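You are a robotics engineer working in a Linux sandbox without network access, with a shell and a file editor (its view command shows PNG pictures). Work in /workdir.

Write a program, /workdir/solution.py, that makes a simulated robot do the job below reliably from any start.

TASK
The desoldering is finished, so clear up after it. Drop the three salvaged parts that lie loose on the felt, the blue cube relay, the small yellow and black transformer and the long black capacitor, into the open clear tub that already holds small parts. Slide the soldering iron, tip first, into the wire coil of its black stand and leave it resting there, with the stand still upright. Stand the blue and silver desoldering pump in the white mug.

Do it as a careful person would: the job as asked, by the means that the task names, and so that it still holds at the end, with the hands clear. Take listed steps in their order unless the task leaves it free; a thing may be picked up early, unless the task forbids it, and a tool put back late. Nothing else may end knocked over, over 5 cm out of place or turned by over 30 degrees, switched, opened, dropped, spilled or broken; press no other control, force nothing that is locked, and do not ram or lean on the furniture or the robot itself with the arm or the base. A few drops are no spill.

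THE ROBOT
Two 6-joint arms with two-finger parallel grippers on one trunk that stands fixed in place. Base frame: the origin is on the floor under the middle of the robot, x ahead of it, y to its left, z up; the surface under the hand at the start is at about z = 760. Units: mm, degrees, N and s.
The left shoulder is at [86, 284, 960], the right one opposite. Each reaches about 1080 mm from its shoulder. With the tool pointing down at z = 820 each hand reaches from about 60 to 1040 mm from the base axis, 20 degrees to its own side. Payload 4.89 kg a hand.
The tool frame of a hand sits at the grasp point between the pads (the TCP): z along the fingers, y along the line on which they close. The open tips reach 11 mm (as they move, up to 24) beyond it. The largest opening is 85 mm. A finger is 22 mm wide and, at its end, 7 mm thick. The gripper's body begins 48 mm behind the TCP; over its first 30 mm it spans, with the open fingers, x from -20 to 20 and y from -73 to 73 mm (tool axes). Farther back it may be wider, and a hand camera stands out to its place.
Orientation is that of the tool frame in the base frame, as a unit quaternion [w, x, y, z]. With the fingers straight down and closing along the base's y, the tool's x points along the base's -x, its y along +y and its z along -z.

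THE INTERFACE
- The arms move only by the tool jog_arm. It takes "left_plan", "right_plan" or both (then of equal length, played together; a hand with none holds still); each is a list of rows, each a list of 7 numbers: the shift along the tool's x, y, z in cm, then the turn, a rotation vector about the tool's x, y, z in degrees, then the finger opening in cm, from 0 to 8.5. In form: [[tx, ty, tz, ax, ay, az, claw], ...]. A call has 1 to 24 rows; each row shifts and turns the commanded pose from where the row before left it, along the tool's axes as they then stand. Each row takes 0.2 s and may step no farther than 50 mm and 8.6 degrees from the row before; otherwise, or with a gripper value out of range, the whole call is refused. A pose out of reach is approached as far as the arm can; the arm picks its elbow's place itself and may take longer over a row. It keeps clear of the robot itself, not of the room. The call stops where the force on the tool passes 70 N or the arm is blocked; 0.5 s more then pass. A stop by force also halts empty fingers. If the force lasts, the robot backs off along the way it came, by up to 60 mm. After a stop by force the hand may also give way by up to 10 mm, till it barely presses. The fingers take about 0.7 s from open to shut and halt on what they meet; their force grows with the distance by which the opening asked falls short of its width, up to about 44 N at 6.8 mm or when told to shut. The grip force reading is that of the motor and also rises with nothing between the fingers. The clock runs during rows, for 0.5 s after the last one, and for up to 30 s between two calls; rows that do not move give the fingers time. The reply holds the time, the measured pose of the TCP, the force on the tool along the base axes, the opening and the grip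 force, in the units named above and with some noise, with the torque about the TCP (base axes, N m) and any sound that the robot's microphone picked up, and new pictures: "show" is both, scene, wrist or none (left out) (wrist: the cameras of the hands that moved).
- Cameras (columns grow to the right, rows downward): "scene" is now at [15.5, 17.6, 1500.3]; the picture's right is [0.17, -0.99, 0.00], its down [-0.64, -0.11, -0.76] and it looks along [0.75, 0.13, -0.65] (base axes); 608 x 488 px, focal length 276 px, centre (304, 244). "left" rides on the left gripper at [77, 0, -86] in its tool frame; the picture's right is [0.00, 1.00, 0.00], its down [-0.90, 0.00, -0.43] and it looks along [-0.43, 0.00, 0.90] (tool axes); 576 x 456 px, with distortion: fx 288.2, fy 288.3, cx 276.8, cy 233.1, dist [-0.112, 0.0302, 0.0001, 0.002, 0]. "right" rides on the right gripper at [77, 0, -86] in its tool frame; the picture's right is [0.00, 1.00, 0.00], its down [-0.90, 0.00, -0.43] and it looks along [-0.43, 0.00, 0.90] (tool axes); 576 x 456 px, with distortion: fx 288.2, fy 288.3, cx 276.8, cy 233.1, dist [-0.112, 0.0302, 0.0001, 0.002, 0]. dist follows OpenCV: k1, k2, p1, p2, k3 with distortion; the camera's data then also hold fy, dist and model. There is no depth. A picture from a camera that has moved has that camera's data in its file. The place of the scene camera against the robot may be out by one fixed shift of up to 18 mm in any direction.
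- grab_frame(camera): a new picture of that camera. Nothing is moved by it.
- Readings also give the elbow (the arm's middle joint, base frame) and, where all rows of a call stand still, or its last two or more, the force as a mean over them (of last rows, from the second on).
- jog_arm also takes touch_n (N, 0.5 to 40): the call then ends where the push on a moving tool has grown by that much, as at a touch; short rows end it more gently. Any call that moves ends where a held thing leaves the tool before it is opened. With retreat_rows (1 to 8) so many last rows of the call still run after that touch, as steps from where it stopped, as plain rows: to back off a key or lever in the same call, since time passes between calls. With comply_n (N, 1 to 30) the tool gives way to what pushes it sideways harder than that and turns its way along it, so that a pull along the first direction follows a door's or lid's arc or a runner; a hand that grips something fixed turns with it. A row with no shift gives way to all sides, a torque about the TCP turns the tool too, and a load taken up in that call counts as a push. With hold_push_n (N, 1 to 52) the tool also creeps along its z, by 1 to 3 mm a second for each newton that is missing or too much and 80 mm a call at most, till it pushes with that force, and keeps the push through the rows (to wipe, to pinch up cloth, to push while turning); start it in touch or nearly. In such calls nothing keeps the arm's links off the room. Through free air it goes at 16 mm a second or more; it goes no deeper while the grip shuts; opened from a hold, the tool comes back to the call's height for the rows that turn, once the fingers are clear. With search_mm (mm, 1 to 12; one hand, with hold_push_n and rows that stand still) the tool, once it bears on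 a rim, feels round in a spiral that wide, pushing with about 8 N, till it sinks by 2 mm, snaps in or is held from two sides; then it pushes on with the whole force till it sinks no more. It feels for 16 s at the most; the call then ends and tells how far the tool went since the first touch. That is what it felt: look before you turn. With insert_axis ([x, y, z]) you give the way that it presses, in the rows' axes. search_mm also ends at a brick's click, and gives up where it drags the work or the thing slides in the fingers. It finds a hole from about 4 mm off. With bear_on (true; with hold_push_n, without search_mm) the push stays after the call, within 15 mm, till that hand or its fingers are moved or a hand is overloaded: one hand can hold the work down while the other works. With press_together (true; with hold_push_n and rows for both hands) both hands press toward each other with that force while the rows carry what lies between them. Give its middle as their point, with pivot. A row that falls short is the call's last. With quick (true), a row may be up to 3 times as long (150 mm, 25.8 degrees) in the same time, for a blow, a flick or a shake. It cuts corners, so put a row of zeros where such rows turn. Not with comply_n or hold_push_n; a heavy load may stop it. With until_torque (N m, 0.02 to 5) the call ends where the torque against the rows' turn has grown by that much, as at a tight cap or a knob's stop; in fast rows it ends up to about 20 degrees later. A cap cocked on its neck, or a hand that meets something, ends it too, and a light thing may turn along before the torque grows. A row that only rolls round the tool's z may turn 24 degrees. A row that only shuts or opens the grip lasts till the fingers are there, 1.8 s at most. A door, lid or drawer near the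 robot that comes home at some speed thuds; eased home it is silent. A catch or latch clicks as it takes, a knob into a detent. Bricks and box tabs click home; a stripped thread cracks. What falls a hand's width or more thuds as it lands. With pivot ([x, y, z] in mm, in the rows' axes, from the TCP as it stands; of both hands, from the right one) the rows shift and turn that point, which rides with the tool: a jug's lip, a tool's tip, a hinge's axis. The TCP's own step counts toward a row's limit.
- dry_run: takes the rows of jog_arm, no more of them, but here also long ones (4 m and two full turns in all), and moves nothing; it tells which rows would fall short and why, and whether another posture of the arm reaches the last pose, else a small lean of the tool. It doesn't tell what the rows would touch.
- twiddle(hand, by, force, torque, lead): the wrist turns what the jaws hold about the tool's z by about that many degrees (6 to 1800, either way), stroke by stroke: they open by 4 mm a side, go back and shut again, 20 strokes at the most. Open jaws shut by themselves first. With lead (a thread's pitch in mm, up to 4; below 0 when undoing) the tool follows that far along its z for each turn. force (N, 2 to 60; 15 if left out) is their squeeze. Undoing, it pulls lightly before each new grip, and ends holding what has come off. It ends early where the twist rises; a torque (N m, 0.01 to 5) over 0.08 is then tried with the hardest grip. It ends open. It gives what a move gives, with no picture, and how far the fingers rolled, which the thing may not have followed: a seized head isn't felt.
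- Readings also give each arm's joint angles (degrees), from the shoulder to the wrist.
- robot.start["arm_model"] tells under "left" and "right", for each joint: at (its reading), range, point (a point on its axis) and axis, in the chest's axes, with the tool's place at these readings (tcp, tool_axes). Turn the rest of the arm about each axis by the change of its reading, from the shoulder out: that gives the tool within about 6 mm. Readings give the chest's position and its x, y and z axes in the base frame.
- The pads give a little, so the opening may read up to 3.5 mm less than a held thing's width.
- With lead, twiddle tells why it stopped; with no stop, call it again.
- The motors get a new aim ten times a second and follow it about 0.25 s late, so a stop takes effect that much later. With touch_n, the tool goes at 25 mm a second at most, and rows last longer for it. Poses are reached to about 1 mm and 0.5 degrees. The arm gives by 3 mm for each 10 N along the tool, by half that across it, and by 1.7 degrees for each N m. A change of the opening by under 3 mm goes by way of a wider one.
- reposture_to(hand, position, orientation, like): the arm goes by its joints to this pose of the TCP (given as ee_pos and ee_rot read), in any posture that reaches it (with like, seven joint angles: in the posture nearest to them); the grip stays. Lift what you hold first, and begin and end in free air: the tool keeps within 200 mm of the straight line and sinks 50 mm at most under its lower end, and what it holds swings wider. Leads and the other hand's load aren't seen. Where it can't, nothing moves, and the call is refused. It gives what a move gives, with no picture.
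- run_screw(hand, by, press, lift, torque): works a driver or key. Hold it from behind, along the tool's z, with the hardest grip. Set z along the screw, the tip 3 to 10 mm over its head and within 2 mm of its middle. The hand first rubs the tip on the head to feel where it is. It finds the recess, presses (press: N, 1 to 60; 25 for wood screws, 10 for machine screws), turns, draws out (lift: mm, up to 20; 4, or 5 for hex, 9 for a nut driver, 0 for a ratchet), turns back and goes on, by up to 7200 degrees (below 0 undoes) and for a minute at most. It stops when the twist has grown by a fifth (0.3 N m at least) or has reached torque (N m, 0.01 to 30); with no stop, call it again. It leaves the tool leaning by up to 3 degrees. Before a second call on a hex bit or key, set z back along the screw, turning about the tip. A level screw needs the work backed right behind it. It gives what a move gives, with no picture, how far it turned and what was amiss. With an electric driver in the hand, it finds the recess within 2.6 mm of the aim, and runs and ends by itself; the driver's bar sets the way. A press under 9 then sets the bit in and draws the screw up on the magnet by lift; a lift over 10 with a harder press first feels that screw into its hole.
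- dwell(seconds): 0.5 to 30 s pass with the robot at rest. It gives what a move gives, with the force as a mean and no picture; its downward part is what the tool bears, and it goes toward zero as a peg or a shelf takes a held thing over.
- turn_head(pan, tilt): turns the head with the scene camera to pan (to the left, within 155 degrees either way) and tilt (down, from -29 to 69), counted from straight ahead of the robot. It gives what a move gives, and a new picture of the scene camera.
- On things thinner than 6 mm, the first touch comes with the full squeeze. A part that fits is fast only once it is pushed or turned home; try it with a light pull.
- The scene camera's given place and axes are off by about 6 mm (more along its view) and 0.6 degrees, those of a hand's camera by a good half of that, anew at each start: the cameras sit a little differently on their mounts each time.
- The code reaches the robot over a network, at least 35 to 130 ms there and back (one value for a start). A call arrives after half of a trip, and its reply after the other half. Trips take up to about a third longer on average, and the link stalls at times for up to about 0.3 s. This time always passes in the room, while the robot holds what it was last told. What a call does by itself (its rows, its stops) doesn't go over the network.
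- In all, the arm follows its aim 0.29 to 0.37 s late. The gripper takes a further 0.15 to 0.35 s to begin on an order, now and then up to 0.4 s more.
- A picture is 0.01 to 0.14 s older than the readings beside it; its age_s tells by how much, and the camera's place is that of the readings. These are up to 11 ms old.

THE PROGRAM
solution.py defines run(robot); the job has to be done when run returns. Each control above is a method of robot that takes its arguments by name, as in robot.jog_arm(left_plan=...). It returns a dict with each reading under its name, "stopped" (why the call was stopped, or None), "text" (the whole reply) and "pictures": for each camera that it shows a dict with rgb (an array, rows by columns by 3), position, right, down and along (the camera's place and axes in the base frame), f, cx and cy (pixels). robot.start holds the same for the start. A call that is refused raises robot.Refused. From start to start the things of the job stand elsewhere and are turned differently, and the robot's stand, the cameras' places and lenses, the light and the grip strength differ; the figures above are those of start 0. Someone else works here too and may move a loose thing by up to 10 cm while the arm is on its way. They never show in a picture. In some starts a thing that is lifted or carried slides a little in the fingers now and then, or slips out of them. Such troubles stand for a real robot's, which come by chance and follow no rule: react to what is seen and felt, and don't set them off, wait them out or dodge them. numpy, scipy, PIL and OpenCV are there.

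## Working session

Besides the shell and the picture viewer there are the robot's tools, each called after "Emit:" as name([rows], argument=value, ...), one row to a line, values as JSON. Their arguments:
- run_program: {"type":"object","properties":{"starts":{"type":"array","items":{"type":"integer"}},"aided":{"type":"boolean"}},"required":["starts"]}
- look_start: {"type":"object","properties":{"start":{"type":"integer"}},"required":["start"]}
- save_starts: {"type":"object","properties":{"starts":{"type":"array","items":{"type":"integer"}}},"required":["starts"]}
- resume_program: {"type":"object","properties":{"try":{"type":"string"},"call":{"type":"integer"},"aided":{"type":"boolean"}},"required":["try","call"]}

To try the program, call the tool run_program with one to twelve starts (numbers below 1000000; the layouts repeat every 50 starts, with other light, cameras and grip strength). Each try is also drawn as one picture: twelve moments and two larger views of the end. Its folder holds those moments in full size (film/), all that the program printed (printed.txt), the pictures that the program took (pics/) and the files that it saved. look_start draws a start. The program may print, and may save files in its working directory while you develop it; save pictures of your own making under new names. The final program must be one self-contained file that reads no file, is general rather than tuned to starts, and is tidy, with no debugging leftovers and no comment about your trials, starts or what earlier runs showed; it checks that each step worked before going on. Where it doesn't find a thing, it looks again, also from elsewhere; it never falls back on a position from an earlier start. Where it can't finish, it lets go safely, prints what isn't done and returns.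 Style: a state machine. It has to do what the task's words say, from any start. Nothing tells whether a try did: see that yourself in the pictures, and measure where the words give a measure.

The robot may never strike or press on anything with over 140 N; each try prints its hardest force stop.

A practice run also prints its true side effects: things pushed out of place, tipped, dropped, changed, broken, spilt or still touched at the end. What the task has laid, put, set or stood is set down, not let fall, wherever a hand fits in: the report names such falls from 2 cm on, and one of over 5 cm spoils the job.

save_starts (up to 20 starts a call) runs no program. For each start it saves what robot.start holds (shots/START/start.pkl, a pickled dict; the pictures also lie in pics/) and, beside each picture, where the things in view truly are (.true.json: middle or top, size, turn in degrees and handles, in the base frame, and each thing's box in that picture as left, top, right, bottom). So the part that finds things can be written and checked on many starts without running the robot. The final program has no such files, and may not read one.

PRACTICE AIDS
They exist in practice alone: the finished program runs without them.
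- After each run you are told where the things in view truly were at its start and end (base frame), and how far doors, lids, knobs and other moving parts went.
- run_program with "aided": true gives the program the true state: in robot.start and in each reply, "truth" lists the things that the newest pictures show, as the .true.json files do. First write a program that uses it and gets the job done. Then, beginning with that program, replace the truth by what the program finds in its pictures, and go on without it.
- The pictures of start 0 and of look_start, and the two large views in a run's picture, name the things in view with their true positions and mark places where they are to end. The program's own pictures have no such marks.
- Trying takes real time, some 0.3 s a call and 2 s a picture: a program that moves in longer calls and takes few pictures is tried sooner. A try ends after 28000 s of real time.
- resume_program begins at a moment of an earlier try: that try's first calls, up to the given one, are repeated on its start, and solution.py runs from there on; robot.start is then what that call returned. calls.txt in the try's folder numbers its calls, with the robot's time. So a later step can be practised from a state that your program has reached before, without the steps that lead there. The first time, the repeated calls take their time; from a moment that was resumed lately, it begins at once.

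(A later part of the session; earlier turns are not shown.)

```bash
cd /workdir && cat src/h_job.py
```

```text
# ---------------------------------------------------------------- the state machine

class Job:
    """Each state is a method that does one step, checks it and returns the next state.

    The job:     begin -> choose -> (a chore -> choose) ... -> inspect -> choose -> finish
    A chore:     overlook -> approach -> grasp -> carry -> align -> lower -> release -> verify
    The iron:    ... grasp -> hoist -> carry -> align -> lower -> find_bore -> press_home -> ease -> release ...
    Making way:  overlook -> approach -> grasp -> set_aside -> set_down
    A setback:   [back_out ->] recover -> relocate, set_down, choose or finish
    """
    HOVER, TRIES = 85.0, 7
    TIGHTEST = -5.0  # The room's model has more than this to spare; it is used up only as a last resort.

    def __init__(self, robot):
        self.body = Body(robot)
        self.bench = Bench(self.body)
        self.chores = [PartChore(RELAY, 16.0, (0, 90, 180, 270), (0, -8, 8, -16, 16), 0),
                       PartChore(TRANSFORMER, 15.0, (0, 90, 180, 270), (0, -8, 8), 120),
                       PartChore(CAPACITOR, 12.5, (0, 180), (0, -8, 8), 240), IronChore(), PumpChore()]
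        self.done, self.setbacks, self.inspected = set(), collections.Counter(), False
        self.chore, self.hand, self.watchers, self.failed_grips = self.chores[0], 'left', [], []
        self.grip = self.hold = self.seat = self.way_out = None

    def run(self):
        state = self.begin
        while state:
            try:
                state = state()
            except Exception as trouble:  # Whatever went wrong, the robot must not stop with a thing in its hand.
                print(f'{state.__name__}: {trouble}')
                state = None if state == self.finish else self.recover

    # -- planning

    def best_seat(self, hand, hold):
        """The best (cost, tool pose, way out) at the target for a thing held like this, or None."""
        chore, place = self.chore, self.bench.places[self.chore.target]
        seats = chore.seats(place, hold)
        poses = [chore.passage(T, out, place) for _, T, out in seats]
        best = self.body.rank(hand, [seat[0] for seat in seats], poses, self.TIGHTEST,
                              opening=chore.width + chore.loosen, load=NOTHING, ignore=chore.thing, parked=True)
        return next(((cost, *seats[k][1:]) for cost, k in best), None)

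    def entrance(self):
        """Choose the seat for the thing in the hand, and return the tool pose before it."""
        seat = self.best_seat(self.hand, self.hold)
        if not seat:
            raise Trouble(f'no room at the {self.chore.target.name}')
        _, self.seat, self.way_out = seat
        return self.drawn(self.seat, self.chore.stops[0])

    def best_grip(self, inertia=0):
        """The best (hand, tool pose) for taking the thing, with its target in mind. A new plan costs `inertia`."""
        chore = self.chore
        place = self.bench.places[chore.thing]
        costs, grips = zip(*chore.grips(place))
        costs = costs + 80 * self.bench.clutter(chore.thing, grips, chore.width, chore.opening)
        for failed in self.failed_grips:
            costs += [15 * (sum(gap(G, failed)) < 20) for G in grips]
        poses = [[G @ shift(z=-self.HOVER), G, shift(z=chore.lift) @ G] for G in grips]
        options, how = [], dict(opening=chore.opening, ignore=chore.thing, parked=True)
        for hand in HANDS:
            extra = np.array([inertia * (hand != self.hand or gap(G, self.body.tool(hand))[1] > 20) for G in grips])
            extra = extra + max(-SIDE[hand] * place[1, 3] - 150, 0) / 20
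            for cost, k in self.body.rank(hand, costs + extra, poses, self.TIGHTEST, chore.choices, pads=False, **how):
                seat = self.best_seat(hand, inverse(grips[k]) @ place)
                if seat:
                    options.append((cost + seat[0], hand, k, shift(*chore.stops[0] * seat[2]) @ seat[1]))
        options.sort(key=lambda option: option[0])
        for detours, (_, hand, k, goal) in itertools.product((0, 300), options):
            load = moved(inverse(grips[k]) @ place, chore.thing.balls)
            if self.body.route(hand, goal, poses[k][2], detours, load=load, **how):
                return hand, grips[k]
        raise Trouble(f'no room to take the {chore.thing.name}')

    # -- what is in the hand

    def holding(self):
        return self.hold is not None and self.body.width(self.hand) > self.chore.narrowest

    def check_hold(self):
        if not self.holding():
            raise Trouble(f'the {self.chore.thing.name} is not in the hand')

    def set_hold(self, hold):
        self.hold = hold
        body, thing = self.body, self.chore.thing
        for carried, balls in ((body.load, thing.balls), (body.cord_ends, thing.cord_ends)):
            carried[self.hand] = NOTHING if hold is None else moved(hold, balls)

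    def measure_hold(self, views):
        """Take from the pictures how a long tool lies in the fingers now; a thin grip is off its axis."""
        chore = self.chore
        views = [view.without(self.bench.places[chore.target], chore.target.solids) for view in views]
        off = (chore.width - self.body.width(self.hand)) / 2
        offsets = (-off, off) if off > 2 else [0]
        self.set_hold(chore.thing.in_fingers(views, self.body.tool(self.hand), self.hold, offsets))

    def let_go(self):
        """Open the fingers just clear of the thing, and remember where it left them."""
        body, hand = self.body, self.hand
        if self.hold is not None:
            self.bench.places[self.chore.thing] = body.tool(hand) @ self.hold
        self.set_hold(None)
        body.set_claw(hand, max(body.width(hand), self.chore.width) + self.chore.loosen)

    def lay_down(self):
        """Lower the thing until it bears on something, and leave it there."""
        body, hand = self.body, self.hand
        height = lowest(moved(body.tool(hand), body.load[hand])) - TABLE
        body.slide(hand, shift(z=-height - 4) @ body.tool(hand), 4, touch_n=3)
        self.let_go()
        body.slide(hand, body.tool(hand) @ shift(z=-60))

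    def short(self):
        """How far the tool is from the seat, along the way in."""
        return dot(self.body.tool(self.hand)[:3, 3] - self.seat[:3, 3], self.way_out)

    def drawn(self, T, short):
        """A tool pose, slid along the way in until it is this far from the seat."""
        return shift(*(short - dot(T[:3, 3] - self.seat[:3, 3], self.way_out)) * self.way_out) @ T

    def press(self, poses):
        """Push a long tool lightly along itself, through these poses at its present depth. Returns how far it sank."""
        body, hand, before = self.body, self.hand, self.short()
        poses = shift(*before * self.way_out) @ np.array(poses)
        body.jog(hand, [*between(body.tool(hand), poses[0], angle=8), *poses[1:]], hold_push_n=2.0,
                 insert_axis=(-self.hold[:3, 0]).tolist())
        self.check_hold()
        return before - self.short()

    # -- checks by eye

    def watch(self):
        """New views from the watching cameras, without the fingers that work."""
        body, hand = self.body, self.hand
        fingers = finger_solids(body.width(hand))
        return [body.look(watcher).without(body.tool(hand), fingers) for watcher in self.watchers]

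    def line_up(self, stop, play):
        """Look at the target and the thing, and correct until they are in line. False if that takes a new plan."""
        body, chore, hand = self.body, self.chore, self.hand
        for _ in range(4):
            views = self.watch()
            self.check_hold()
            if isinstance(chore, RodChore):
                self.measure_hold(views)
            views = [view.without(body.tool(hand) @ self.hold, chore.thing.solids) for view in views]
            in_view = chore.target.showing(views, self.bench.places[chore.target])
            if in_view and not self.bench.update(chore.target, views):
                return False
            _, self.seat, self.way_out = min(chore.seats(self.bench.places[chore.target], self.hold),
                                             key=lambda seat: sum(gap(seat[1], self.seat)))
            goal = self.drawn(self.seat, stop)
            distance, angle = gap(body.tool(hand), goal)
            if distance > play or angle > 15:
                return False
            body.settle(hand, goal)
            if distance < 5 and angle < 3 or chore.target is TUB:
                return True
        return False

    def resting(self, views):
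        """Whether the views show the target upright, and the thing in it or else gone from the felt."""
        chore, thing = self.chore, self.chore.thing
        if not self.bench.update(chore.target, views):
            return False
        place = self.bench.places[chore.target]
        if chore.target is TUB:
            return not self.bench.search(thing, views, around(place[:3, 3], 200), strictness=1.5)
        expected = max(chore.rests(place), key=lambda T: thing.quality(views, T, alone=False))
        T = thing.fit_free(views, expected)
        if thing.quality(views, T, alone=False) < 0.45 or gap(T, expected)[0] > 25:
            return False
        self.bench.note(thing, T)
        return True

    def confirmed(self):
        """Whether the thing is seen to rest in its target, from one side or another."""
        return any(map(self.resting, self.bench.glances(self.chore.target, [self.hand, OTHER[self.hand]])))

    # -- states

    def begin(self):
        for hand in HANDS:
            T = self.body.tool(hand)
            self.body.slide(hand, shift(z=max(HIGH - T[2, 3], 1)) @ T, 36)
        self.bench.survey()
        if {IRON, PUMP} <= self.bench.sure and self.bench.on_cord(PUMP):
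            self.chores.insert(len(PARTS), AsideChore())
        return self.choose

    def choose(self):
        if not self.bench.views:
            return self.begin
        left = [c for c in self.chores if c not in self.done and self.setbacks[c] < self.TRIES]
        if not left:
            return self.finish if self.inspected else self.inspect
        self.chore = left[0]
        return self.overlook if {self.chore.thing, self.chore.target} <= self.bench.sure else self.relocate

    def overlook(self):
        """Look down on the thing's place, to see that nothing has been put in the hand's way."""
        self.hand, _ = self.best_grip()
        self.bench.review(next(self.bench.glances(self.chore.thing, [self.hand]), []))
        return self.approach

    def approach(self):
        """Hover over the thing, and follow it until the view from there agrees with the plan."""
        body, chore = self.body, self.chore
        for looks in range(6):
            hand, self.grip = self.best_grip(inertia=5 * looks ** 2)
            hover = self.grip @ shift(z=-self.HOVER)
            distance, angle = gap(body.tool(hand), hover)
            if looks and hand == self.hand and distance < 25 and angle < 25:
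                body.slide(hand, hover)
                return self.grasp
            self.hand = hand
            body.park(OTHER[hand])
            body.set_claw(hand, chore.opening)
            body.travel(hand, hover)
            views = [self.bench.look(hand)]
            self.bench.review(views)
            if not self.bench.update(chore.thing, views):
                raise Trouble(f'the {chore.thing.name} is no longer there')
        raise Trouble(f'the {chore.thing.name} does not stay in one place')

    def grasp(self):
        """Close in by eye. What the fingertips meet in the last millimetres lies flat, and they close above it."""
        body, chore, hand = self.body, self.chore, self.hand
        place = self.bench.places[chore.thing]
        hold = inverse(self.grip) @ place
        for height, options in ((32, {}), (0, dict(step=5, touch_n=4))):
            goal = place @ inverse(hold) @ shift(z=-height)
            met = body.slide(hand, goal, **options)
            if met and gap(body.tool(hand), goal)[0] > 6:
                raise Trouble(f'the fingers met something on the way to the {chore.thing.name}')
            seen = self.bench.nearby(chore.thing, body.look(hand), place)
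            if seen is not None:
                place = seen if gap(seen, place)[1] < 5 else pose(seen[:3, 3], place[:3, :3])  # No room to turn here.
            elif height:
                raise Trouble(f'the {chore.thing.name} has moved')
        body.settle(hand, shift(z=chore.step_over if met else 0) @ place @ inverse(hold))
        body.set_claw(hand, 0)
        if not chore.narrowest < body.width(hand) < chore.width + 8:
            raise Trouble(f'the fingers did not close on the {chore.thing.name}')
        self.set_hold(inverse(body.tool(hand)) @ place)
        self.bench.take(chore.thing)
        if body.slide(hand, shift(z=chore.lift) @ body.tool(hand)):
            raise Trouble(f'the {chore.thing.name} did not come up')
        self.check_hold()
        return {AsideChore: self.set_aside, IronChore: self.hoist}.get(type(chore), self.carry)

    def set_aside(self):
        self.chores.remove(self.chore)
        self.bench.places[self.chore.thing] = self.bench.aside(self.chore.thing)
        return self.set_down

    def hoist(self):
        """Cross the bench high up, so that the cord passes over the small things and does not sweep them along."""
        for T, height in ((self.body.tool(self.hand), 440), (self.entrance(), 380)):
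            self.body.soar(self.hand, T, height)
            self.check_hold()
        return self.carry

    def carry(self):
        """Bring the thing before its target."""
        self.body.park(OTHER[self.hand])
        self.body.travel(self.hand, self.entrance(), 24)
        self.check_hold()
        return self.align

    def align(self):
        """Have the free hand watch a long tool from the side, and line the thing up before its target."""
        body, chore, hand = self.body, self.chore, self.hand
        self.watchers = [hand]
        if isinstance(chore, RodChore):
            across, point = self.seat[:3, 1], (body.tool(hand) @ self.hold)[:3, 3] - 20 * self.way_out
            body.reserved[hand] = chore.passage(self.seat, self.way_out, self.bench.places[chore.target])
            sides, all_round = np.array([across, -across]) - 0.7 * UP, ring(1, -0.8, 12)
            if any(body.gaze(OTHER[hand], point, sights, distance)
                   for sights, distance in ((sides, 170), (sides, 240), (all_round, 300), (all_round, 390))):
                self.watchers.append(OTHER[hand])
            body.reserved[hand] = []
        if not self.line_up(chore.stops[0], 25):
            raise Trouble(f'the {chore.thing.name} is not in line with the {chore.target.name}')
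        return self.lower

    def lower(self):
        """Go in, looking again on the way where the fit is close, and the last bit by feel."""
        body, chore, hand = self.body, self.chore, self.hand
        for stop in chore.stops[1:]:
            if body.slide(hand, self.drawn(self.seat, stop), 5, touch_n=3) or not self.line_up(stop, 9):
                return self.back_out
        body.slide(hand, self.drawn(self.seat, 14), 5, touch_n=3)
        met = body.slide(hand, self.drawn(self.seat, -chore.beyond), 1.2, touch_n=chore.touch)
        self.check_hold()
        if not chore.arrived(self.short(), met):
            return self.back_out
        return self.find_bore if chore.target is STAND else self.release

    def find_bore(self):
        """Press the iron on the collar, and stroke it over that until its grip sinks in."""
        coil, face = self.bench.places[STAND] @ COIL, -2.0
        for stroke in [[shift()] * 10, *self.chore.strokes()]:
            self.press([about(coil, move) @ self.seat for move in stroke])
            if self.short() < face - 1.5:
                self.press([self.drawn(self.body.tool(self.hand), 0)] * 10)
            face = max(face, min(self.short(), 0))
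            if self.short() < face - 4:
                break
        return self.press_home if self.short() < 4 else self.back_out

    def press_home(self):
        """Push the iron on. Where it wedges, rolling it one way frees it, and the other way only turns the stand."""
        body, chore, hand = self.body, self.chore, self.hand
        way = 1 if (inverse(self.seat @ self.hold) @ body.tool(hand) @ self.hold)[2, 1] < 0 else -1
        rolls = chore.rolls(way, self.short())
        while rolls:
            roll = rolls.pop(0)
            sunk = self.press([self.drawn(body.tool(hand), 0) @ about(self.hold, turn(x=roll))] * 9)
            if self.short() < -chore.HOME - 10:
                return self.back_out
            if sunk > 1.5:
                way = np.sign(roll) or way
                rolls = chore.rolls(way, self.short())
            elif self.short() < 2 - chore.HOME:
                break
        return self.ease

    def ease(self):
        """Let the iron's rear end sink to where it will rest."""
        body, hand = self.body, self.hand
        body.slide(hand, self.chore.eased(body.tool(hand), self.bench.places[STAND], -self.short()), 2)
        return self.release

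    def back_out(self):
        self.check_hold()
        self.body.slide(self.hand, self.drawn(self.body.tool(self.hand), self.chore.stops[0]), 5)
        raise Trouble(f'the {self.chore.thing.name} did not come to bear in the {self.chore.target.name}')

    def release(self):
        body, chore, hand = self.body, self.chore, self.hand
        self.let_go()
        if isinstance(chore, RodChore):
            body.room.put(chore.thing, self.bench.places[chore.thing])
        if body.slide(hand, chore.retreat(body.tool(hand), self.way_out)):
            raise Trouble(f'the hand did not come clear of the {chore.thing.name}')
        return self.verify

    def verify(self):
        """Look at the thing in its target. A hand beside the iron rises clear of the cord before it turns."""
        views = self.watch()
        if self.chore.thing is IRON:
            self.body.park(OTHER[self.hand])
            self.body.soar(self.hand, self.body.tool(self.hand), 400)
        if not self.resting(views) and not self.confirmed():
            raise Trouble(f'the {self.chore.thing.name} is not seen in the {self.chore.target.name}')
        self.done.add(self.chore)
        return self.choose

    def recover(self):
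        """Count the setback. Go on with what is in the hand, or free the hand and doubt the thing's place."""
        body, chore, hand = self.body, self.chore, self.hand
        self.setbacks[chore] += 1
        body.reserved[hand] = []
        self.failed_grips += [self.grip] if self.grip is not None else []
        if self.setbacks[chore] > self.TRIES + 2:
            return self.finish
        if self.holding():
            self.bench.sure.discard(chore.target)
            afresh = self.setbacks[chore] % 4 == 0 or self.setbacks[chore] >= self.TRIES
            return self.set_down if afresh or isinstance(chore, AsideChore) else self.relocate
        self.let_go()
        if body.judge(hand, [body.tool(hand)])[0] < 40:
            body.slide(hand, body.tool(hand) @ shift(z=-60))
        self.bench.lose(chore.thing)
        return self.choose

    def relocate(self):
        """Look again for whichever of the thing and its target is in doubt."""
        chore, bench, hands = self.chore, self.bench, [self.hand, OTHER[self.hand]]
        bench.locate(chore.target, hands[::-1] if self.holding() else hands)
        if self.holding():
            return self.carry
        if chore.thing in bench.places and chore.over_target(bench.places) and self.confirmed():
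            self.done.add(chore)
            return self.choose
        bench.locate(chore.thing, hands)
        return self.overlook

    def set_down(self):
        """Put the thing at its place on the felt, or below the hand if there is no way there."""
        self.body.park(OTHER[self.hand])
        self.body.visit(self.hand, [shift(z=50) @ self.bench.places[self.chore.thing] @ inverse(self.hold)], 24)
        self.lay_down()
        self.bench.update(self.chore.thing, [self.bench.look(self.hand)])
        return self.choose

    def inspect(self):
        """A last look at the long tools, which later work may have disturbed."""
        self.inspected = True
        for self.chore in [c for c in self.chores if c in self.done and isinstance(c, RodChore)]:
            if not self.confirmed():
                self.done.remove(self.chore)
                self.bench.sure.discard(self.chore.thing)
        return self.choose

    def finish(self):
        for chore in self.chores:
            if chore not in self.done:
                print('Not done:', chore.text)
        if self.holding():
            self.lay_down()
        for hand in HANDS:
            self.body.park(hand)
        return None


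def run(robot):
    Job(robot).run()
```

```bash
cd /workdir && cat src/e_robot.py src/g_chores.py
```

```text
# ---------------------------------------------------------------- moving and looking

PARK = {hand: shift(380, 400 * SIDE[hand], HIGH) @ downward(180) for hand in HANDS}
TRUNK = np.vstack([beads((0, 0, 1300), (0, 0, 1560), 130, 4)]
                  + [beads((30, y, 700), (30, y, 1180), 165, 7) for y in (-70, 70)])
SWING = np.array([1, 1, 1, 2, 2, 3])  # Degrees of each joint that move the hand about equally far.


class Body:
    """The robot, with moves that are checked against the room."""
    MARGIN, SNAG = 12.0, 6.0
    ALOFT = 135.0  # Above all loose things, wherever they may have been put.
    SWAY = 0.2  # How far a load may swivel in the fingers, for each mm from the grip.

    def __init__(self, robot):
        self.robot, self.state = robot, robot.start
        self.arms = {hand: Arm(hand) for hand in HANDS}
        self.claw = {hand: 85.0 for hand in HANDS}
        self.load = {hand: NOTHING for hand in HANDS}
        self.cord_ends = {hand: NOTHING for hand in HANDS}
        self.reserved = {hand: [] for hand in HANDS}
        self.mounts = {hand: inverse(self.tool(hand)) @ given_place(robot.start['pictures'][hand]) for hand in HANDS}
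        self.came = {hand: [] for hand in HANDS}
        self.room = Room()

    def tool(self, hand):
        w, x, y, z = self.state[hand + '_ee_rot']
        return pose(self.state[hand + '_ee_pos'], Rotation.from_quat([x, y, z, w]).as_matrix())

    def joints(self, hand):
        return np.delete(np.array(self.state[hand + '_joint angles'], float), 2)

    def width(self, hand):
        return self.state[hand + '_width']

    def hindered(self, hand):
        return np.linalg.norm(self.state[hand + '_contact_force']) > self.SNAG

    def view(self, hand, picture):
        return View(picture, hand, self.tool(hand), self.width(hand), self.mounts[hand])

    def look(self, hand):
        return self.view(hand, self.robot.grab_frame(camera=hand)['pictures'][hand])

    def balls(self, hand, q, extra):
        """The balls of the links and those given in the tool frame, for rows of joint angles."""
        T, links = self.arms[hand].forward(q)
        centres = extra[:, :3] @ T[:, :3, :3].transpose(0, 2, 1) + T[:, None, :3, 3]
        return links, np.dstack([centres, np.broadcast_to(extra[:, 3], centres.shape[:2])])

    def taken_by(self, hand, parked):
        """Balls, with room to spare, for an arm where it is or parks, and where it is about to go."""
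        arm = self.arms[hand]
        q = np.array([arm.joints(PARK[hand]) if parked else self.joints(hand), *map(arm.joints, self.reserved[hand])])
        opening = max(self.width(hand), 45.0)
        links, front = self.balls(hand, q, np.vstack([hand_balls(opening), finger_balls(opening)]))
        cords = [hanging(moved(T, self.cord_ends[hand])) for T in (self.tool(hand), *self.reserved[hand][:2])]
        return np.vstack([*links, *front, moved(self.tool(hand), self.load[hand]), *cords]) + (0, 0, 0, 18)

    def clearance(self, hand, q, opening=None, load=None, ignore=None, pads=True, parked=False):
        """For rows of joint angles, the free space around each ball of the arm, the hand and its load."""
        opening = self.width(hand) if opening is None else opening
        extra = [hand_balls(opening), self.load[hand] if load is None else load]
        links, front = self.balls(hand, q, np.vstack(extra + [finger_balls(opening)] * pads))
        rest = self.taken_by(OTHER[hand], parked)
        space = [self.room.clearance(links, rest) - 8, links[:, 10:, 2] - links[:, 10:, 3] - TABLE - 30,
                 self.room.clearance(front, np.vstack([rest, TRUNK]), ignore), front[..., 2] - front[..., 3] - TABLE]
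        camera = front[:, len(extra[0]) - 2:, None]
        space.append((np.linalg.norm(camera[..., :3] - links[:, None, 10:25, :3], axis=-1)
                      - camera[..., 3] - links[:, None, 10:25, 3]).min(-1))
        space += [links[:, -4:-3, 0] - 200, nearness(links[:, 20:], TRUNK)]
        return np.concatenate(space, 1)

    def judge(self, hand, poses, **how):
        """The clearance at each of these tool poses; far below zero where one is out of reach."""
        arm = self.arms[hand]
        q = arm.joints(np.asarray(poses))
        result = np.full(len(q), -999.0)
        reached = np.flatnonzero(arm.slack(q) > 0)
        for some in np.array_split(reached, len(reached) // 80 + 1):
            if len(some):
                result[some] = self.clearance(hand, q[some], **how).min(1)
        return result

    def rank(self, hand, costs, poses, least, count=1, **how):
        """The best (cost, index) of these rows of tool poses; tight room, tight joints and a long way cost more."""
        costs, poses, arm = np.asarray(costs, float), np.asarray(poses), self.arms[hand]
        q = arm.joints(poses)
        slack = arm.slack(q).min(1)
        way = np.abs((q[:, 0] - self.joints(hand)) / SWING).max(1)
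        costs = costs + np.maximum(14 - slack, 0) + way / 10
        order, best = [k for k in np.argsort(costs) if slack[k] > 2], []
        for first in range(0, len(order), 60):
            some = order[first:first + 60]
            if len(best) == count and best[-1][0] <= costs[some[0]]:
                break
            room = self.judge(hand, poses[some].reshape(-1, 4, 4), **how).reshape(len(some), -1).min(1)
            extra = np.interp(room - least, (0, 6, 15), (170, 18, 0))
            best += [(costs[k] + e, k) for k, e, r in zip(some, extra, room) if r >= least]
            best = sorted(best)[:count]
        return best

    def route(self, hand, goal, start=None, detours=500, load=None, **how):
        """A way to a tool pose, as straight legs of joint angles, or None. It is narrow only where its ends are."""
        arm, here = self.arms[hand], self.tool(hand) if start is None else start
        ends = np.array([arm.joints(here), arm.joints(goal)])
        if np.isnan(ends).any():
            return None
        load = self.load[hand] if load is None else load
        how['load'] = load + np.outer(np.linalg.norm(load[:, :3], axis=1), (0, 0, 0, self.SWAY))
        first, last = self.clearance(hand, ends, **how) - 1.0
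        balls = np.vstack([hand_balls(85), finger_balls(self.width(hand)), how['load']])
        aloft = [max(TABLE + self.ALOFT - lowest(moved(T, balls)), 0) for T in (here, goal)]
        rises = box((0, 40, 100, 180), (0, 40, 100, 180))
        rises = rises[np.argsort(rises.sum(1), kind='stable')]
        vias = [[arm.joints(shift(z=h) @ T) for h, T in zip(rise, (here, goal)) if h]
                for rise in (*rises + aloft, *rises)] + [self.came[hand][:0:-1], self.came[hand][::-1]]
        random = np.random.default_rng(int(self.state['time_s']))
        for spread in np.linspace(8, 45, detours):
            middles = [ends[0] + t * (ends[1] - ends[0]) for t in ((0.5,), (0.2, 0.8))[random.integers(2)]]
            jump = random.normal(0, spread, 6) * (0.6, 0.6, 0.6, 1, 1, 0.5) - (0, spread / 2, 0, 0, 0, 0)
            vias.append([np.clip(m + jump, arm.LOW, arm.HIGH) for m in middles])
        for widening, via in itertools.product((1.5, 0.0), vias):
            stops = np.array([ends[0], *via, ends[1]])
            if np.isnan(stops).any():
                continue
            legs = [np.linspace(a, b, int(np.abs((b - a) / SWING).max()) + 2) for a, b in zip(stops, stops[1:])]
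            q = np.vstack(legs)
            gone = widening * np.arange(len(q))[:, None]
            needed = np.minimum(self.MARGIN, np.minimum(first + gone, last + gone[::-1]))
            if all((self.clearance(hand, q[::k], **how) >= needed[::k]).all() for k in (8, 1)):
                return legs
        return None

    def jog(self, hand, poses, **options):
        """One call, with a row from each of these poses to the next. Returns why it stopped, or None."""
        rows = []
        for A, B in zip(poses, poses[1:]):
            D = inverse(A) @ B
            spin = Rotation.from_matrix(D[:3, :3]).as_rotvec(degrees=True)
            rows.append([float(v) for v in (*D[:3, 3] / 10, *spin, self.claw[hand] / 10)])
        self.state = self.robot.jog_arm(**{hand + '_plan': rows}, **options)
        return self.state['stopped']

    def follow(self, hand, poses, step, **options):
        """Jog through these poses, `step` mm a row at most. Returns why it stopped, or None."""
        stops = [poses[0]]
        for T, following in zip(poses[1:], list(poses[2:]) + [None]):
            distance, angle = (np.inf, 0) if following is None else gap(stops[-1], following)
            if distance > step or angle > min(8.0, step / 4):
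                stops += list(between(stops[-1], T, step * 1.001, 8.01)[1:])
        for rows in np.array_split(np.arange(len(stops) - 1), (len(stops) - 2) // 24 + 1):
            stopped = self.jog(hand, stops[rows[0]:rows[-1] + 2], **options)
            distance, angle = gap(self.tool(hand), stops[rows[-1] + 1])
            if stopped or self.hindered(hand) or distance > 8 or angle > 3:
                return stopped or f'the {hand} hand was held back'
        return None

    def slide(self, hand, goal, step=15.0, **options):
        """Go straight to a pose. Returns why the move stopped, or None."""
        return self.follow(hand, [self.tool(hand), goal], step, **options)

    def settle(self, hand, goal, step=15.0):
        """Take out what is left between the tool and a pose close by."""
        distance, angle = gap(self.tool(hand), goal)
        if distance > 0.8 or angle > 0.4:
            self.slide(hand, goal, step)

    def travel(self, hand, goal, step=36.0):
        """Go to a pose by a free way, slowly where that is narrow, and by a new way if the arm falls short."""
        for _ in range(3):
            legs = self.route(hand, goal)
            if legs is None:
                raise Trouble(f'no free way for the {hand} hand')
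            self.came[hand] = [q[0] for q in legs]
            for q in legs:
                narrow = self.clearance(hand, q).min() < 22
                stopped = self.follow(hand, self.arms[hand].forward(q)[0], min(step, 20.0) if narrow else step)
                if stopped:
                    break
            if self.hindered(hand):
                self.retrace(hand, np.vstack(legs))
                break
            if not stopped or self.state['stopped']:
                break
        if stopped:
            raise Trouble(stopped)

    def retrace(self, hand, q):
        """Something pushes or pulls at the hand: go back along the rows of joint angles that led here."""
        reached = np.argmin(np.abs((q - self.joints(hand)) / SWING).max(1))
        self.follow(hand, [self.tool(hand), *self.arms[hand].forward(q[reached::-1])[0]], 20.0)

    def visit(self, hand, poses, step=36.0, **how):
        """Travel to the first of these poses to which there is a free way. False if there is none."""
        for T in poses:
            if self.route(hand, T, **how):
                self.travel(hand, T, step)
                return True
        return False

    def soar(self, hand, T, height):
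        """Go over a pose, as near to this height as the arm's reach and the room allow."""
        offsets = box((0, -60, -120), [0], TABLE + height - T[2, 3] - np.arange(0, 150, 30))
        poses = np.array([shift(*offset) @ T for offset in offsets])
        best = self.rank(hand, -offsets @ (0.25, 0, 0.5), poses[:, None], 12, 4)
        self.visit(hand, [poses[k] for _, k in best], 24, detours=0)

    def set_claw(self, hand, opening):
        self.claw[hand] = float(np.clip(opening, 0, 85))
        self.state = self.robot.jog_arm(**{hand + '_plan': [[0] * 6 + [self.claw[hand] / 10]] * 2})

    def park(self, hand):
        if gap(self.tool(hand), PARK[hand])[0] > 10:
            self.travel(hand, PARK[hand])

    def gaze(self, hand, point, sights, distance):
        """Aim a camera at a point, as near to one of these lines of sight as the room allows. False if it can't."""
        offset = np.array([20.0, 0.0, distance])
        eye = self.mounts[hand][:3, 3]
        if not len(self.load[hand]) and self.claw[hand] < 85 and self.judge(hand, [self.tool(hand)], opening=85.0) > 5:
            self.set_claw(hand, 85)
        turns = np.array([downward(*angles) for angles in itertools.product(
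            range(0, 360, 30), range(-45, 46, 15), range(-45, 46, 15))])
        off = np.degrees(np.arccos(np.clip(turns[:, :3, :3] @ unit(offset - eye) @ unit(sights).T, -1, 1))).min(1)
        poses = np.array([shift(*point) @ R @ shift(*-offset) for R in turns[off < 40]])
        ray = beads(eye, offset - 70 * unit(offset - eye), -15, 12)
        best = self.rank(hand, off[off < 40], poses[:, None], 12, 4, load=np.vstack([self.load[hand], ray]))
        return self.visit(hand, [poses[k] for _, k in best])

# ---------------------------------------------------------------- the chores

def pinch(point, R, width, opening):
    """The tool pose, turned like R, that closes on a point with the fingertips just off the felt."""
    tips = TABLE + 2.0 + 11.0 * abs(R[2, 0]) + (opening / 2 + 6.0) * abs(R[2, 1])
    return shift(*point) @ R @ shift(z=(point[2] - tips) / -R[2, 2] - finger_reach(width))


class Chore:
    """One thing and its target. Each kind of chore gives these figures:

    width, narrowest, opening, loosen: the fingers' gap on the thing, its least, the gap before it, the play after it
    choices, lift, step_over: how many grips to weigh, the first rise, the rise of fingertips that met something
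    stops: the distances from the seat at which to look again on the way in
    beyond, touch, slack: how far past the seat to feel, with what force, and how far short of it will do
    spread: the distance from the target's middle within which the thing may lie in it
    """
    touch = 2.2

    def passage(self, seat, way_out, place):
        """The tool's poses before, at and after the seat in a target at `place`."""
        return [shift(*self.stops[0] * way_out) @ seat, seat, self.retreat(seat, way_out)]

    def arrived(self, short, met):
        """Whether the thing is in its target, this far short of the seat and having met something or not."""
        return short < self.slack

    def over_target(self, places):
        """Whether the thing was last known to be at or over its target."""
        offset = apply(places[self.thing], self.thing.middle) - places[self.target][:3, 3]
        return np.hypot(*offset[:2]) < self.spread


class PartChore(Chore):
    """A loose part goes into the tub, to its own side of it if there is room."""
    target, spread, lift, loosen, step_over = TUB, 50.0, 60.0, 8.0, 3.0
    stops, slack, beyond, choices = (70.0,), 25.0, 0.0, 1

    def __init__(self, thing, width, turns, rolls, side):
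        self.thing, self.text, self.turns, self.rolls = thing, f'the {thing.name} into the tub', turns, rolls
        self.width, self.narrowest, self.opening = width, width - 6, width + 16
        self.spots = ((0, 12 * heading(side)), (8, np.zeros(3)))
        self.leans = [((abs(pitch) + abs(roll)) / 3, downward(yaw, pitch, roll))
                      for yaw, pitch, roll in box(range(0, 360, 20), range(-36, 37, 12), (0, -12, 12, -24, 24))]

    def grips(self, T):
        """Pairs (cost, tool pose) for taking the thing where it lies."""
        point = apply(T, self.thing.middle)
        return [(max(pitch / 3, -pitch / 1.5) + abs(skew) + 1.5 * abs(roll),
                 pinch(point, downward(yaw_of(T) + yaw + skew, pitch, roll), self.width, self.opening))
                for yaw, skew, pitch, roll in box(self.turns, range(-30, 31, 10), range(-24, 49, 8), self.rolls)]

    def seats(self, place, hold):
        """Triples (cost, tool pose at the end, way out) for bringing the thing to a target at `place`."""
        back = shift(*-apply(hold, self.thing.middle))
        return [(cost + extra + (height - 27) * 1.2,
                 shift(*place[:3, 3] + spot + height * UP + (62 - height) * R[:3, 2] * (1, 1, 0)) @ R @ back,
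                 unit(UP - R[:3, 2]))
                for cost, R in self.leans for extra, spot in self.spots for height in (27, 36, 46)]

    def retreat(self, seat, way_out):
        return shift(*self.stops[0] * way_out) @ seat


class RodChore(Chore):
    """A long tool is taken from above, with the fingers slanted towards its front end."""
    opening, spread, lift, loosen, step_over, choices = 36.0, 160.0, 110.0, 20.0, 5.0, 20

    def grips(self, T):
        grips = []
        for cost, station, most in self.stations:
            point = apply(T, (station, 0, 0))
            grips += [(cost + (most - slant) / 3, pinch(point, downward(yaw_of(T) + 180, slant), self.width, 0))
                      for slant in range(most, -16, -12)]
            grips += [(cost + 14 + (most - slant) / 3, pinch(point, downward(yaw_of(T), -slant), self.width, 0))
                      for slant in (24, 12, 0, -12)]
        return grips

    def retreat(self, seat, way_out):
        return seat @ shift(z=-60)


class IronChore(RodChore):
    """The iron's seat is where its grip meets the collar; from there it is worked home, up to its white ring."""
    thing, target, text = IRON, STAND, 'the soldering iron into its stand'
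    width, narrowest, stations = 18.5, 14.0, ((0, 132, 42), (3, 120, 42), (3, 145, 42))
    DEPTH, HOME, SAG, TWIST = 68.0, 17.0, 8.0, 14.0
    stops, slack, beyond, touch = (DEPTH + 24, 24.0), 12.0, -1.5, 1.5

    def seats(self, place, hold):
        """The grip is a close fit, and slides in freely at these angles about its axis."""
        coil = place @ COIL
        return [(abs(roll) / 6, coil @ shift(-self.DEPTH) @ turn(x=roll) @ inverse(hold), coil[:3, 0])
                for roll in (-67.5, -22.5, 22.5, 67.5)]

    def passage(self, seat, way_out, place):
        home = shift(*-self.HOME * way_out) @ seat
        twisted = [about(place @ COIL, turn(x=angle)) @ seat for angle in (-self.TWIST, self.TWIST)]
        return super().passage(seat, way_out, place) + [home, self.eased(seat, place, 0), *twisted]

    def strokes(self):
        """Runs of moves in the coil's frame that feel for the bore, lane by lane and at several angles.

        They all go down the collar's face, because a stroke up it would push the stand along.
        """
        lanes = sorted(box((0, self.TWIST, -self.TWIST), 0.9 * np.arange(-2, 3)),
                       key=lambda lane: abs(lane[0]) / 10 + abs(lane[1]))
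        return [[shift(lift, side, top - down) @ turn(x=roll) for down in np.interp(range(8), (wait, 5), (0, 1.4))]
                for roll, side in lanes for top, lift, wait in ((2.4, 1, 2), (1.0, 0, 0), (-0.4, 0, 0))]

    def rolls(self, way, short):
        """Small turns about the iron's axis: none, then out to both sides and back, the wider the farther from home."""
        count = int(np.clip((self.HOME + short) / 4 + 1, 1, 3))
        return [0] + [4 * way] * count + [-4 * way] * (2 * count + 1) + [4 * way] * (count + 1)

    def eased(self, tool, place, sunk):
        """The iron has play in the coil, most of it short of home, and falling through it could tip the stand over."""
        sag, drop = (self.SAG, shift(1, 0, -2)) if sunk < 6 else (self.SAG / 2, shift(0.7, 0, -0.7))
        return about(place @ COIL @ shift(z=-10), drop @ turn(y=sag)) @ tool

    def rests(self, place):
        """Poses in which the thing may rest in a target at `place`."""
        return [place @ COIL @ shift(z=-sag / 4) @ turn(y=sag) @ shift(-self.DEPTH - sunk)
                for sunk, sag in ((self.HOME, 2), (self.HOME / 2, 3), (0, self.SAG / 2), (0, self.SAG))]


class PumpChore(RodChore):
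    """The pump is stood on its nozzle, close to leaning on the mug's rim."""
    thing, target, text = PUMP, MUG, 'the desoldering pump into the mug'
    width, narrowest, stations = 21.0, 6.0, ((0, 176, 54), (16, 121, 24))
    FLOOR, LEAN = 8.0, 12.0
    stops, slack, beyond = (112.0,), 12.0, 7.0

    def seats(self, place, hold):
        return [(abs(roll) / 6, place @ shift(z=self.FLOOR) @ turn(z=yaw) @ turn(y=self.LEAN - 90) @ turn(x=roll)
                 @ inverse(hold), UP) for yaw in range(0, 360, 15) for roll in (0, -40, 40)]

    def arrived(self, short, met):
        return met and short < self.slack

    def rests(self, place):
        """Poses in which the thing may rest in a target at `place`."""
        return [place @ turn(z=yaw) @ shift(24 - 87 * np.tan(np.radians(lean)), 0, self.FLOOR) @ turn(y=lean - 90)
                for lean in (12, 19, 26, 32) for yaw in range(0, 360, 12)]


class AsideChore(PumpChore):
    """A pump that lies on the iron's cord would roll away as the cord rises, so it is first laid beside it."""
    text = 'the desoldering pump off the cord'
```

```bash
cd /workdir && cat src/f_bench.py && cat src/b_arm.py
```

```text
class Bench:
    """Where the things were last known to be, and the looking that finds them."""

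    def __init__(self, body):
        self.body, self.places, self.first_places, self.sure, self.lost = body, {}, {}, set(), set()
        self.views, self.stand_views, self.recent, self.sweeps = [], [], collections.deque(maxlen=8), 0

    def note(self, model, T, views=()):
        """The thing is at T; these views showed it to have come there."""
        if model is STAND and views:
            self.stand_views = STAND.showing(views, T)
        self.places[model] = T
        self.first_places.setdefault(model, T)
        self.sure.add(model)
        self.body.room.put(model, T)

    def take(self, model):
        """The thing has left its place in a hand."""
        self.sure.discard(model)
        self.lost.discard(model)
        self.body.room.take(model)

    def lose(self, model):
        """The thing may have fallen or been moved."""
        self.sure.discard(model)
        if model in PARTS and model in self.first_places:
            self.lost.add(model)

    def look(self, hand):
        self.recent.append(self.body.look(hand))
        return self.recent[-1]

    def survey(self):
        """Calibrate the cameras, map the bench and find the things: from above all that may stand there, then close."""
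        body = self.body
        views = [body.look(hand) for hand in HANDS]
        for hand in HANDS:
            body.park(hand)
            views.append(body.look(hand))
        for hand, side in SIDE.items():
            for T in (shift(790, side * 190, HIGH) @ downward(side * -45, 18),
                      shift(480, side * 250, HIGH) @ downward(180, 8)):
                body.travel(hand, T)
                views.append(body.look(hand))
            body.park(hand)
        body.room.carve(views)
        for hand, side in SIDE.items():
            for x, y, yaw, pitch in ((600, 60, -90, -10), (700, -20, 90, 15)):
                poses = np.array([shift(x - back, side * (y - over), 960 + up) @ downward(side * yaw, pitch)
                                  for up, over, back in box((0, 40, 80, 150), (0, 60, 120), (0, 80))])
                if body.visit(hand, poses[body.judge(hand, poses) > 25][:3]):
                    views.append(body.look(hand))
            body.park(hand)
        body.mounts = calibrate(views, body.mounts)
        body.room.carve(views)
        self.views = views
        for model in THINGS:
            self.search(model, views, BENCH)

    def sweep(self):
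        """Close views all over the bench, each time from another side."""
        body, views = self.body, []
        self.sweeps += 1
        for hand in HANDS:
            body.park(OTHER[hand])
            for x, y in ((480, 100), (480, 360), (740, 360), (740, 100), (980, 100), (960, 360)):
                if body.gaze(hand, (x, SIDE[hand] * y, TABLE), [heading(140 * self.sweeps) - 3 * UP], 260):
                    views.append(body.look(hand))
        return views

    def vacant(self, model, T):
        """Whether a part or a vessel at T would be neither in a vessel nor a piece of a larger thing."""
        point = apply(T, model.middle)[:2]
        if model in PARTS or model in (TUB, MUG):
            others = (TUB, MUG, STAND, IRON, PUMP) if model in PARTS else (TUB, MUG)
            for other in self.sure.intersection(others) - {model}:
                balls = moved(self.places[other], other.footing)
                if (np.linalg.norm(balls[:, :2] - point, axis=1) < balls[:, 3] + getattr(model, 'radius', 3)).any():
                    return False
        return True

    def likenesses(self, model):
        return [model, FALLEN[model]] if model in self.lost else [model]

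    def was_vacant(self, model, T):
        """Whether nothing but this part lay at T when the bench was surveyed."""
        covered = FALLEN[model].quality(model.showing(self.views, T), T, alone=False)
        return self.vacant(model, T) and (covered < 0.3 or gap(T, self.first_places[model])[0] < 20)

    def search(self, model, views, area, strictness=1.0):
        """Find a thing in an area (x0, x1, y0, y1). Returns whether the views show it there."""
        self.sure.discard(model)
        for likeness, allowed in zip(self.likenesses(model), (self.vacant, self.was_vacant)):
            quality, T = likeness.find(views, area, lambda T: allowed(model, T)) if views else (0.0, None)
            if quality >= likeness.least * (strictness if likeness is model else 1):
                self.note(model, T, views)
                return True
        return False

    def nearby(self, model, view, place):
        """Where a view shows a thing that has hardly moved from a place, or None."""
        for likeness in self.likenesses(model):
            quality, T = likeness.track([view], place)
            if quality >= likeness.least and gap(T, place)[0] < 6:
                return T
        return None

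    def update(self, model, views):
        """Take a thing's place from new views, which may show it moved. Returns whether they show it."""
        place = self.places[model]
        quality, T = model.track(views, place)
        if quality < 1.5 * model.least:
            return self.search(model, views, around(apply(place, model.middle), 130))
        if model is STAND and gap(T, place)[0] < 7:  # It has not moved, so the earlier views add their sides.
            T, views = STAND.fit(self.stand_views + STAND.showing(views, T), T), []
        self.note(model, T, views)
        return True

    def review(self, views):
        """Follow the things that stand on the bench, where these views clearly show one of them shifted."""
        for model in self.sure & {TUB, MUG, STAND}:
            place = self.places[model]
            if views and model.track(views, place)[0] < 1.5 * model.least:
                quality, T = model.find(views, around(place[:3, 3], 120), lambda T: self.vacant(model, T))
                if quality >= 1.5 * model.least and gap(T, place)[0] > 12 and gap(T, place)[1] < 60:
                    self.note(model, T, views)

    def glances(self, model, hands):
        """Ever more views of a thing's last place, from above and from the sides."""
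        body, views = self.body, []
        point = np.r_[apply(self.places[model], model.middle)[:2], TABLE + 30]
        for hand in hands:
            if not len(body.load[OTHER[hand]]):
                body.park(OTHER[hand])
            for sight in (-UP, heading(50) - 1.5 * UP, heading(-50) - 1.5 * UP):
                if body.gaze(hand, point, [sight], 310 if model is STAND else 240):
                    views.append(self.look(hand))
                    yield views

    def locate(self, model, hands):
        """Make sure of a thing: about its last place, then with free hands all over the bench."""
        if model not in self.sure and model in self.places:
            area = around(apply(self.places[model], model.middle), 200)
            any(self.search(model, views, area) for views in self.glances(model, hands))
        if model not in self.sure and not any(len(load) for load in self.body.load.values()):
            self.search(model, self.sweep(), BENCH)
        if model not in self.sure:
            raise Trouble(f'the {model.name} was not found')

    def share(self, colour, spots, without=None):
        """How much of a colour the nearest views show on the felt under these spots, with one thing left out."""
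        spots = np.dstack([spots[..., :2], np.full(spots.shape[:2], TABLE + 3)])
        covered, known = 0, 1e-9
        for view in (*self.views, *self.recent):
            view = view.without(self.places[without], without.solids) if without else view
            weight = view.sample(view.seen, spots) * (200 / np.linalg.norm(view.eye - spots[0, 0])) ** 4
            covered, known = covered + weight * view.sample(view.grade(colour), spots), known + weight
        return covered / known

    def clutter(self, model, grips, width, opening):
        """For each grip on a thing, the share of the felt under the fingers that something else covers."""
        ys = np.linspace(width / 2 + 5, opening / 2 + 9, 6)
        tips = box(np.linspace(-13, 13, 7), np.r_[ys, -ys], [finger_reach(opening)])
        covered = ramp(self.share('any', np.array([apply(G, tips) for G in grips])), 0.3, 0.7).mean(1)
        fingers = np.array([moved(G, finger_balls(opening)) for G in grips])
        return np.maximum(covered, ramp(nearness(fingers, self.body.room.known(model)).min(1), 4, 0) / 2)

    def on_cord(self, model):
        """Whether something black runs up to a long thing from both sides."""
        sides = np.array([box(np.arange(10, model.length), side * np.arange(17, 23), [0]) for side in (1, -1)])
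        return ((self.share('black', apply(self.places[model], sides), model) > 0.8).sum(1) > 5).all()

    def aside(self, model):
        """A pose on bare felt for a long thing, close to where it was."""
        offsets = np.vstack([ring(radius, count=16) for radius in (45, 60, 80, 110)])
        poses = [shift(*offset) @ self.places[model] for offset in offsets]
        area = box(np.arange(-15, model.length + 15, 3), np.arange(-30, 31, 3), [0])
        covered = ramp(self.share('any', np.array([apply(T, area) for T in poses]), model), 0.3, 0.7).mean(1)
        to_iron = np.linalg.norm([(T - self.places[IRON])[:3, 3] for T in poses], axis=1)
        return poses[np.argmin(8000 * covered + np.linalg.norm(offsets, axis=1) - 0.5 * to_iron)]

# ---------------------------------------------------------------- the arms and their room

def finger_reach(opening):
    """How far the fingertips stand beyond the TCP."""
    return np.sqrt(57.5 ** 2 - (opening / 2 - 5.7) ** 2) - 33.0


def finger_balls(opening):
    y, z = opening / 2 + 4, finger_reach(opening)
    return np.array([(x, s * y, z - back, 4.5) for s in (1, -1) for x in (-7, 7) for back in (4, 16)])


def finger_solids(opening):
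    """The fingers and their links, as convex solids in the tool frame."""
    y, z = opening / 2, finger_reach(opening)
    finger = [box((-12, 12), (y, y + 8), (z, z - 38)),
              np.vstack([box((-12, 12), (y + 2, y + 13), [z - 35]), box((-18, 18), (y + 2, y + 31), [z - 49]),
                         box((-18, 18), (6, 70), [-70])])]
    return [points * (1, s, 1) for s in (1, -1) for points in finger]


def hand_balls(opening):
    """The gripper behind its pads, its plug and its camera, as balls in the tool frame."""
    y, z = opening / 2, finger_reach(opening)
    half = [(6, y + 7, z - 31, 7), (-6, y + 7, z - 31, 7), (0, y + 17, z - 47, 15), (8, y / 2 + 8, -48, 12),
            (-8, y / 2 + 8, -48, 12), (7, y / 2 + 32, -48, 14), (-7, y / 2 + 32, -48, 14), (0, 50, -68, 19),
            (0, 22, -84, 28)]
    middle = [(0, 0, -108, 40), (0, 0, -138, 42), (-36, 0, -97, 23), (-36, 0, -121, 23),
              (78, 0, -95, 25), (52, 0, -112, 24)]
    return np.array(half + [(a, -b, c, r) for a, b, c, r in half] + middle, float)


def hanging(ends):
    """Balls for the room that cords may take as they arch from these ends down to the bench."""
    return np.array([(x, y, z, 75 + (top - z) / 4) for x, y, top in ends[:, :3]
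                     for z in np.arange(top - 45, TABLE + 40, -45)]).reshape(-1, 4)


class Arm:
    """Kinematics of one arm; the right one is the mirror image of the left."""
    FOOT = np.array([60.0, 420.0, 960.0])
    UPPER, FORE, INSET, WRIST, TOOL = 425.0, 392.0, 134.0, 100.0, 242.0
    LOW = np.array([-110, -70, 14, -55, 22, -168])
    HIGH = np.array([110, 100, 150, 255, 158, 168])

    def __init__(self, hand):
        self.mirror = np.array([1.0, 1.0 if hand == 'left' else -1.0, 1.0])

    @staticmethod
    def plane(azimuth):
        c, s = np.cos(azimuth), np.sin(azimuth)
        return np.stack([c, s, 0 * c], -1), np.stack([-s, c, 0 * c], -1)

    def joints(self, T):
        """Joint angles for tool poses; NaN where a pose is out of reach."""
        x, z = T[..., :3, 0] * self.mirror, T[..., :3, 2] * self.mirror
        wrist = T[..., :3, 3] * self.mirror - self.TOOL * z - self.FOOT
        with np.errstate(invalid='ignore'):
            azimuth = (np.arctan2(wrist[..., 1], wrist[..., 0])
                       + np.arcsin(self.INSET / np.hypot(wrist[..., 0], wrist[..., 1])))
            ahead, out = self.plane(azimuth)
            link = unit(np.cross(z, out))
            end = wrist - self.WRIST * link
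            u, v = dot(end, ahead), end[..., 2]
            elbow = np.arccos((u * u + v * v - self.UPPER ** 2 - self.FORE ** 2) / (2 * self.UPPER * self.FORE))
            shoulder = np.arctan2(u, v) - np.arctan2(self.FORE * np.sin(elbow),
                                                     self.UPPER + self.FORE * np.cos(elbow))
            bend = shoulder + elbow - np.arctan2(dot(link, ahead), link[..., 2]) + np.pi / 2
            q = np.degrees(np.stack([-azimuth, shoulder, elbow, bend, np.arccos(np.clip(-dot(z, out), -1, 1)),
                                     np.arctan2(dot(np.cross(link, x), z), -dot(link, x))], -1))
            q[..., 3] = (q[..., 3] + 76) % 360 - 76
        return q

    def slack(self, q):
        """Degrees left to the nearest joint limit."""
        return np.nan_to_num(np.minimum(q - self.LOW, self.HIGH - q).min(-1), nan=-99.0)

    def forward(self, q):
        """Tool poses and the balls of the arm's links for rows of joint angles."""
        q = np.radians(q)
        ahead, out = self.plane(-q[:, 0])

        def along(angle):
            return np.sin(angle)[:, None] * ahead + np.cos(angle)[:, None] * UP

        elbow = self.FOOT + self.UPPER * along(q[:, 1])
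        end = elbow + self.FORE * along(q[:, 1] + q[:, 2])
        link = along(q[:, 1] + q[:, 2] - q[:, 3] + np.pi / 2)
        wrist = end - self.INSET * out + self.WRIST * link
        z = -np.cos(q[:, 4:5]) * out + np.sin(q[:, 4:5]) * np.cross(out, link)
        x = -np.cos(q[:, 5:]) * link + np.sin(q[:, 5:]) * np.cross(z, link)
        T = np.tile(np.eye(4), (len(q), 1, 1))
        T[:, :3, 0], T[:, :3, 2] = x * self.mirror, z * self.mirror
        T[:, :3, 1] = np.cross(T[:, :3, 2], T[:, :3, 0])
        T[:, :3, 3] = (wrist + self.TOOL * z) * self.mirror
        bones = [(self.FOOT - 138 * out, elbow - 138 * out, 58, 7), (elbow - 170 * out, elbow + 20 * out, 62, 3),
                 (elbow - 7 * out, end - 7 * out, 45, 10), (end + 28 * out, end - 130 * out, 45, 5),
                 (wrist - 130 * link, wrist + 5 * link, 45, 4), (wrist - 30 * z, wrist + 80 * z, 44, 4)]
        centres = np.concatenate([np.linspace(a, b, n, axis=1) for a, b, _, n in bones], 1) * self.mirror
        radii = np.concatenate([np.full(n, r) for _, _, r, n in bones])
        return T, np.dstack([centres, np.broadcast_to(radii, centres.shape[:2])])


class Room:
    """What the arms must keep clear of: a height map of the bench, and balls for known things."""
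    X0, X1, Y0, Y1, CELL, TALLEST = 200.0, 1240.0, -900.0, 900.0, 8.0, 392.0

    def __init__(self):
        self.field = None
        self.things, self.cords = {}, {}

    def carve(self, views):
        """Wherever a camera sees felt, the way to it is free; all else on the bench may be solid."""
        self.cells = floor_grid(self.X0, self.X1, self.Y0, self.Y1, TABLE, self.CELL)
        self.height = np.full(self.cells.shape[:2], self.TALLEST)
        bare = [view.grade('bare') for view in views]
        for level in np.arange(232.0, -1, -self.CELL):
            for view, image in zip(views, bare):
                self.height[view.sample(image, self.cells + level * UP) > 0.9] = level
        felt = (from_above(views, ['bare'], self.cells)[0] > 0.8).sum((1, 2))
        bench = np.flatnonzero(felt > 0.35 * felt.max())
        self.height[:bench[0] + 2] = self.height[bench[-1] - 1:] = 0
        unknown = self.height == self.TALLEST
        self.height[unknown] = 64
        tall = ndimage.binary_opening(unknown, np.ones((5, 5)))
        self.height[ndimage.binary_dilation(tall, np.ones((5, 5)))] = self.TALLEST
        self.measure(self.things.values())

    def put(self, thing, T):
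        """Let balls stand for a thing at T."""
        self.things[thing], self.cords[thing] = moved(T, thing.balls), hanging(moved(T, thing.cord_ends))
        self.measure([self.things[thing]])

    def take(self, thing):
        self.things[thing] = self.cords[thing] = NOTHING

    def measure(self, things):
        """The distance from each place to the height map, once the blur of these things is taken out of it."""
        for x, y, z, radius in itertools.chain(*things):
            near = np.hypot(self.cells[..., 0] - x, self.cells[..., 1] - y) < radius + 12 + (z - TABLE) / 4
            self.height[near & (self.height < self.TALLEST)] = 0
        levels = np.arange(0.0, self.TALLEST + 200, self.CELL)
        square = np.full((*self.height.shape, len(levels)), 1e6, np.float32)
        for top in np.unique(self.height[self.height >= 24]):
            beside = np.float32(ndimage.distance_transform_edt(self.height < top) * self.CELL)
            above = np.float32(np.maximum(levels - top + self.CELL, 0))
            np.minimum(square, beside[..., None] ** 2 + above ** 2, out=square)
        self.field = np.sqrt(square) - self.CELL / 2

    def known(self, ignore=None):
        """The balls of all known things but one."""
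        return np.vstack([balls for thing, balls in self.things.items() if thing is not ignore] + [NOTHING])

    def clearance(self, balls, others, ignore=None):
        """The free space around each of these balls, with further balls in the room and one thing left out."""
        centres = balls[..., :3]
        if self.field is None:
            room = centres[..., 2] - TABLE - self.TALLEST
            room[centres[..., 0] < self.X0] = 200.0
        else:
            index = (centres - (self.X0, self.Y0, TABLE)) / self.CELL
            room = ndimage.map_coordinates(self.field, np.moveaxis(index, -1, 0), order=1, mode='nearest')
        others = np.vstack([self.known(ignore), *self.cords.values(), others])
        return np.minimum(room - balls[..., 3], nearness(balls, others))
```

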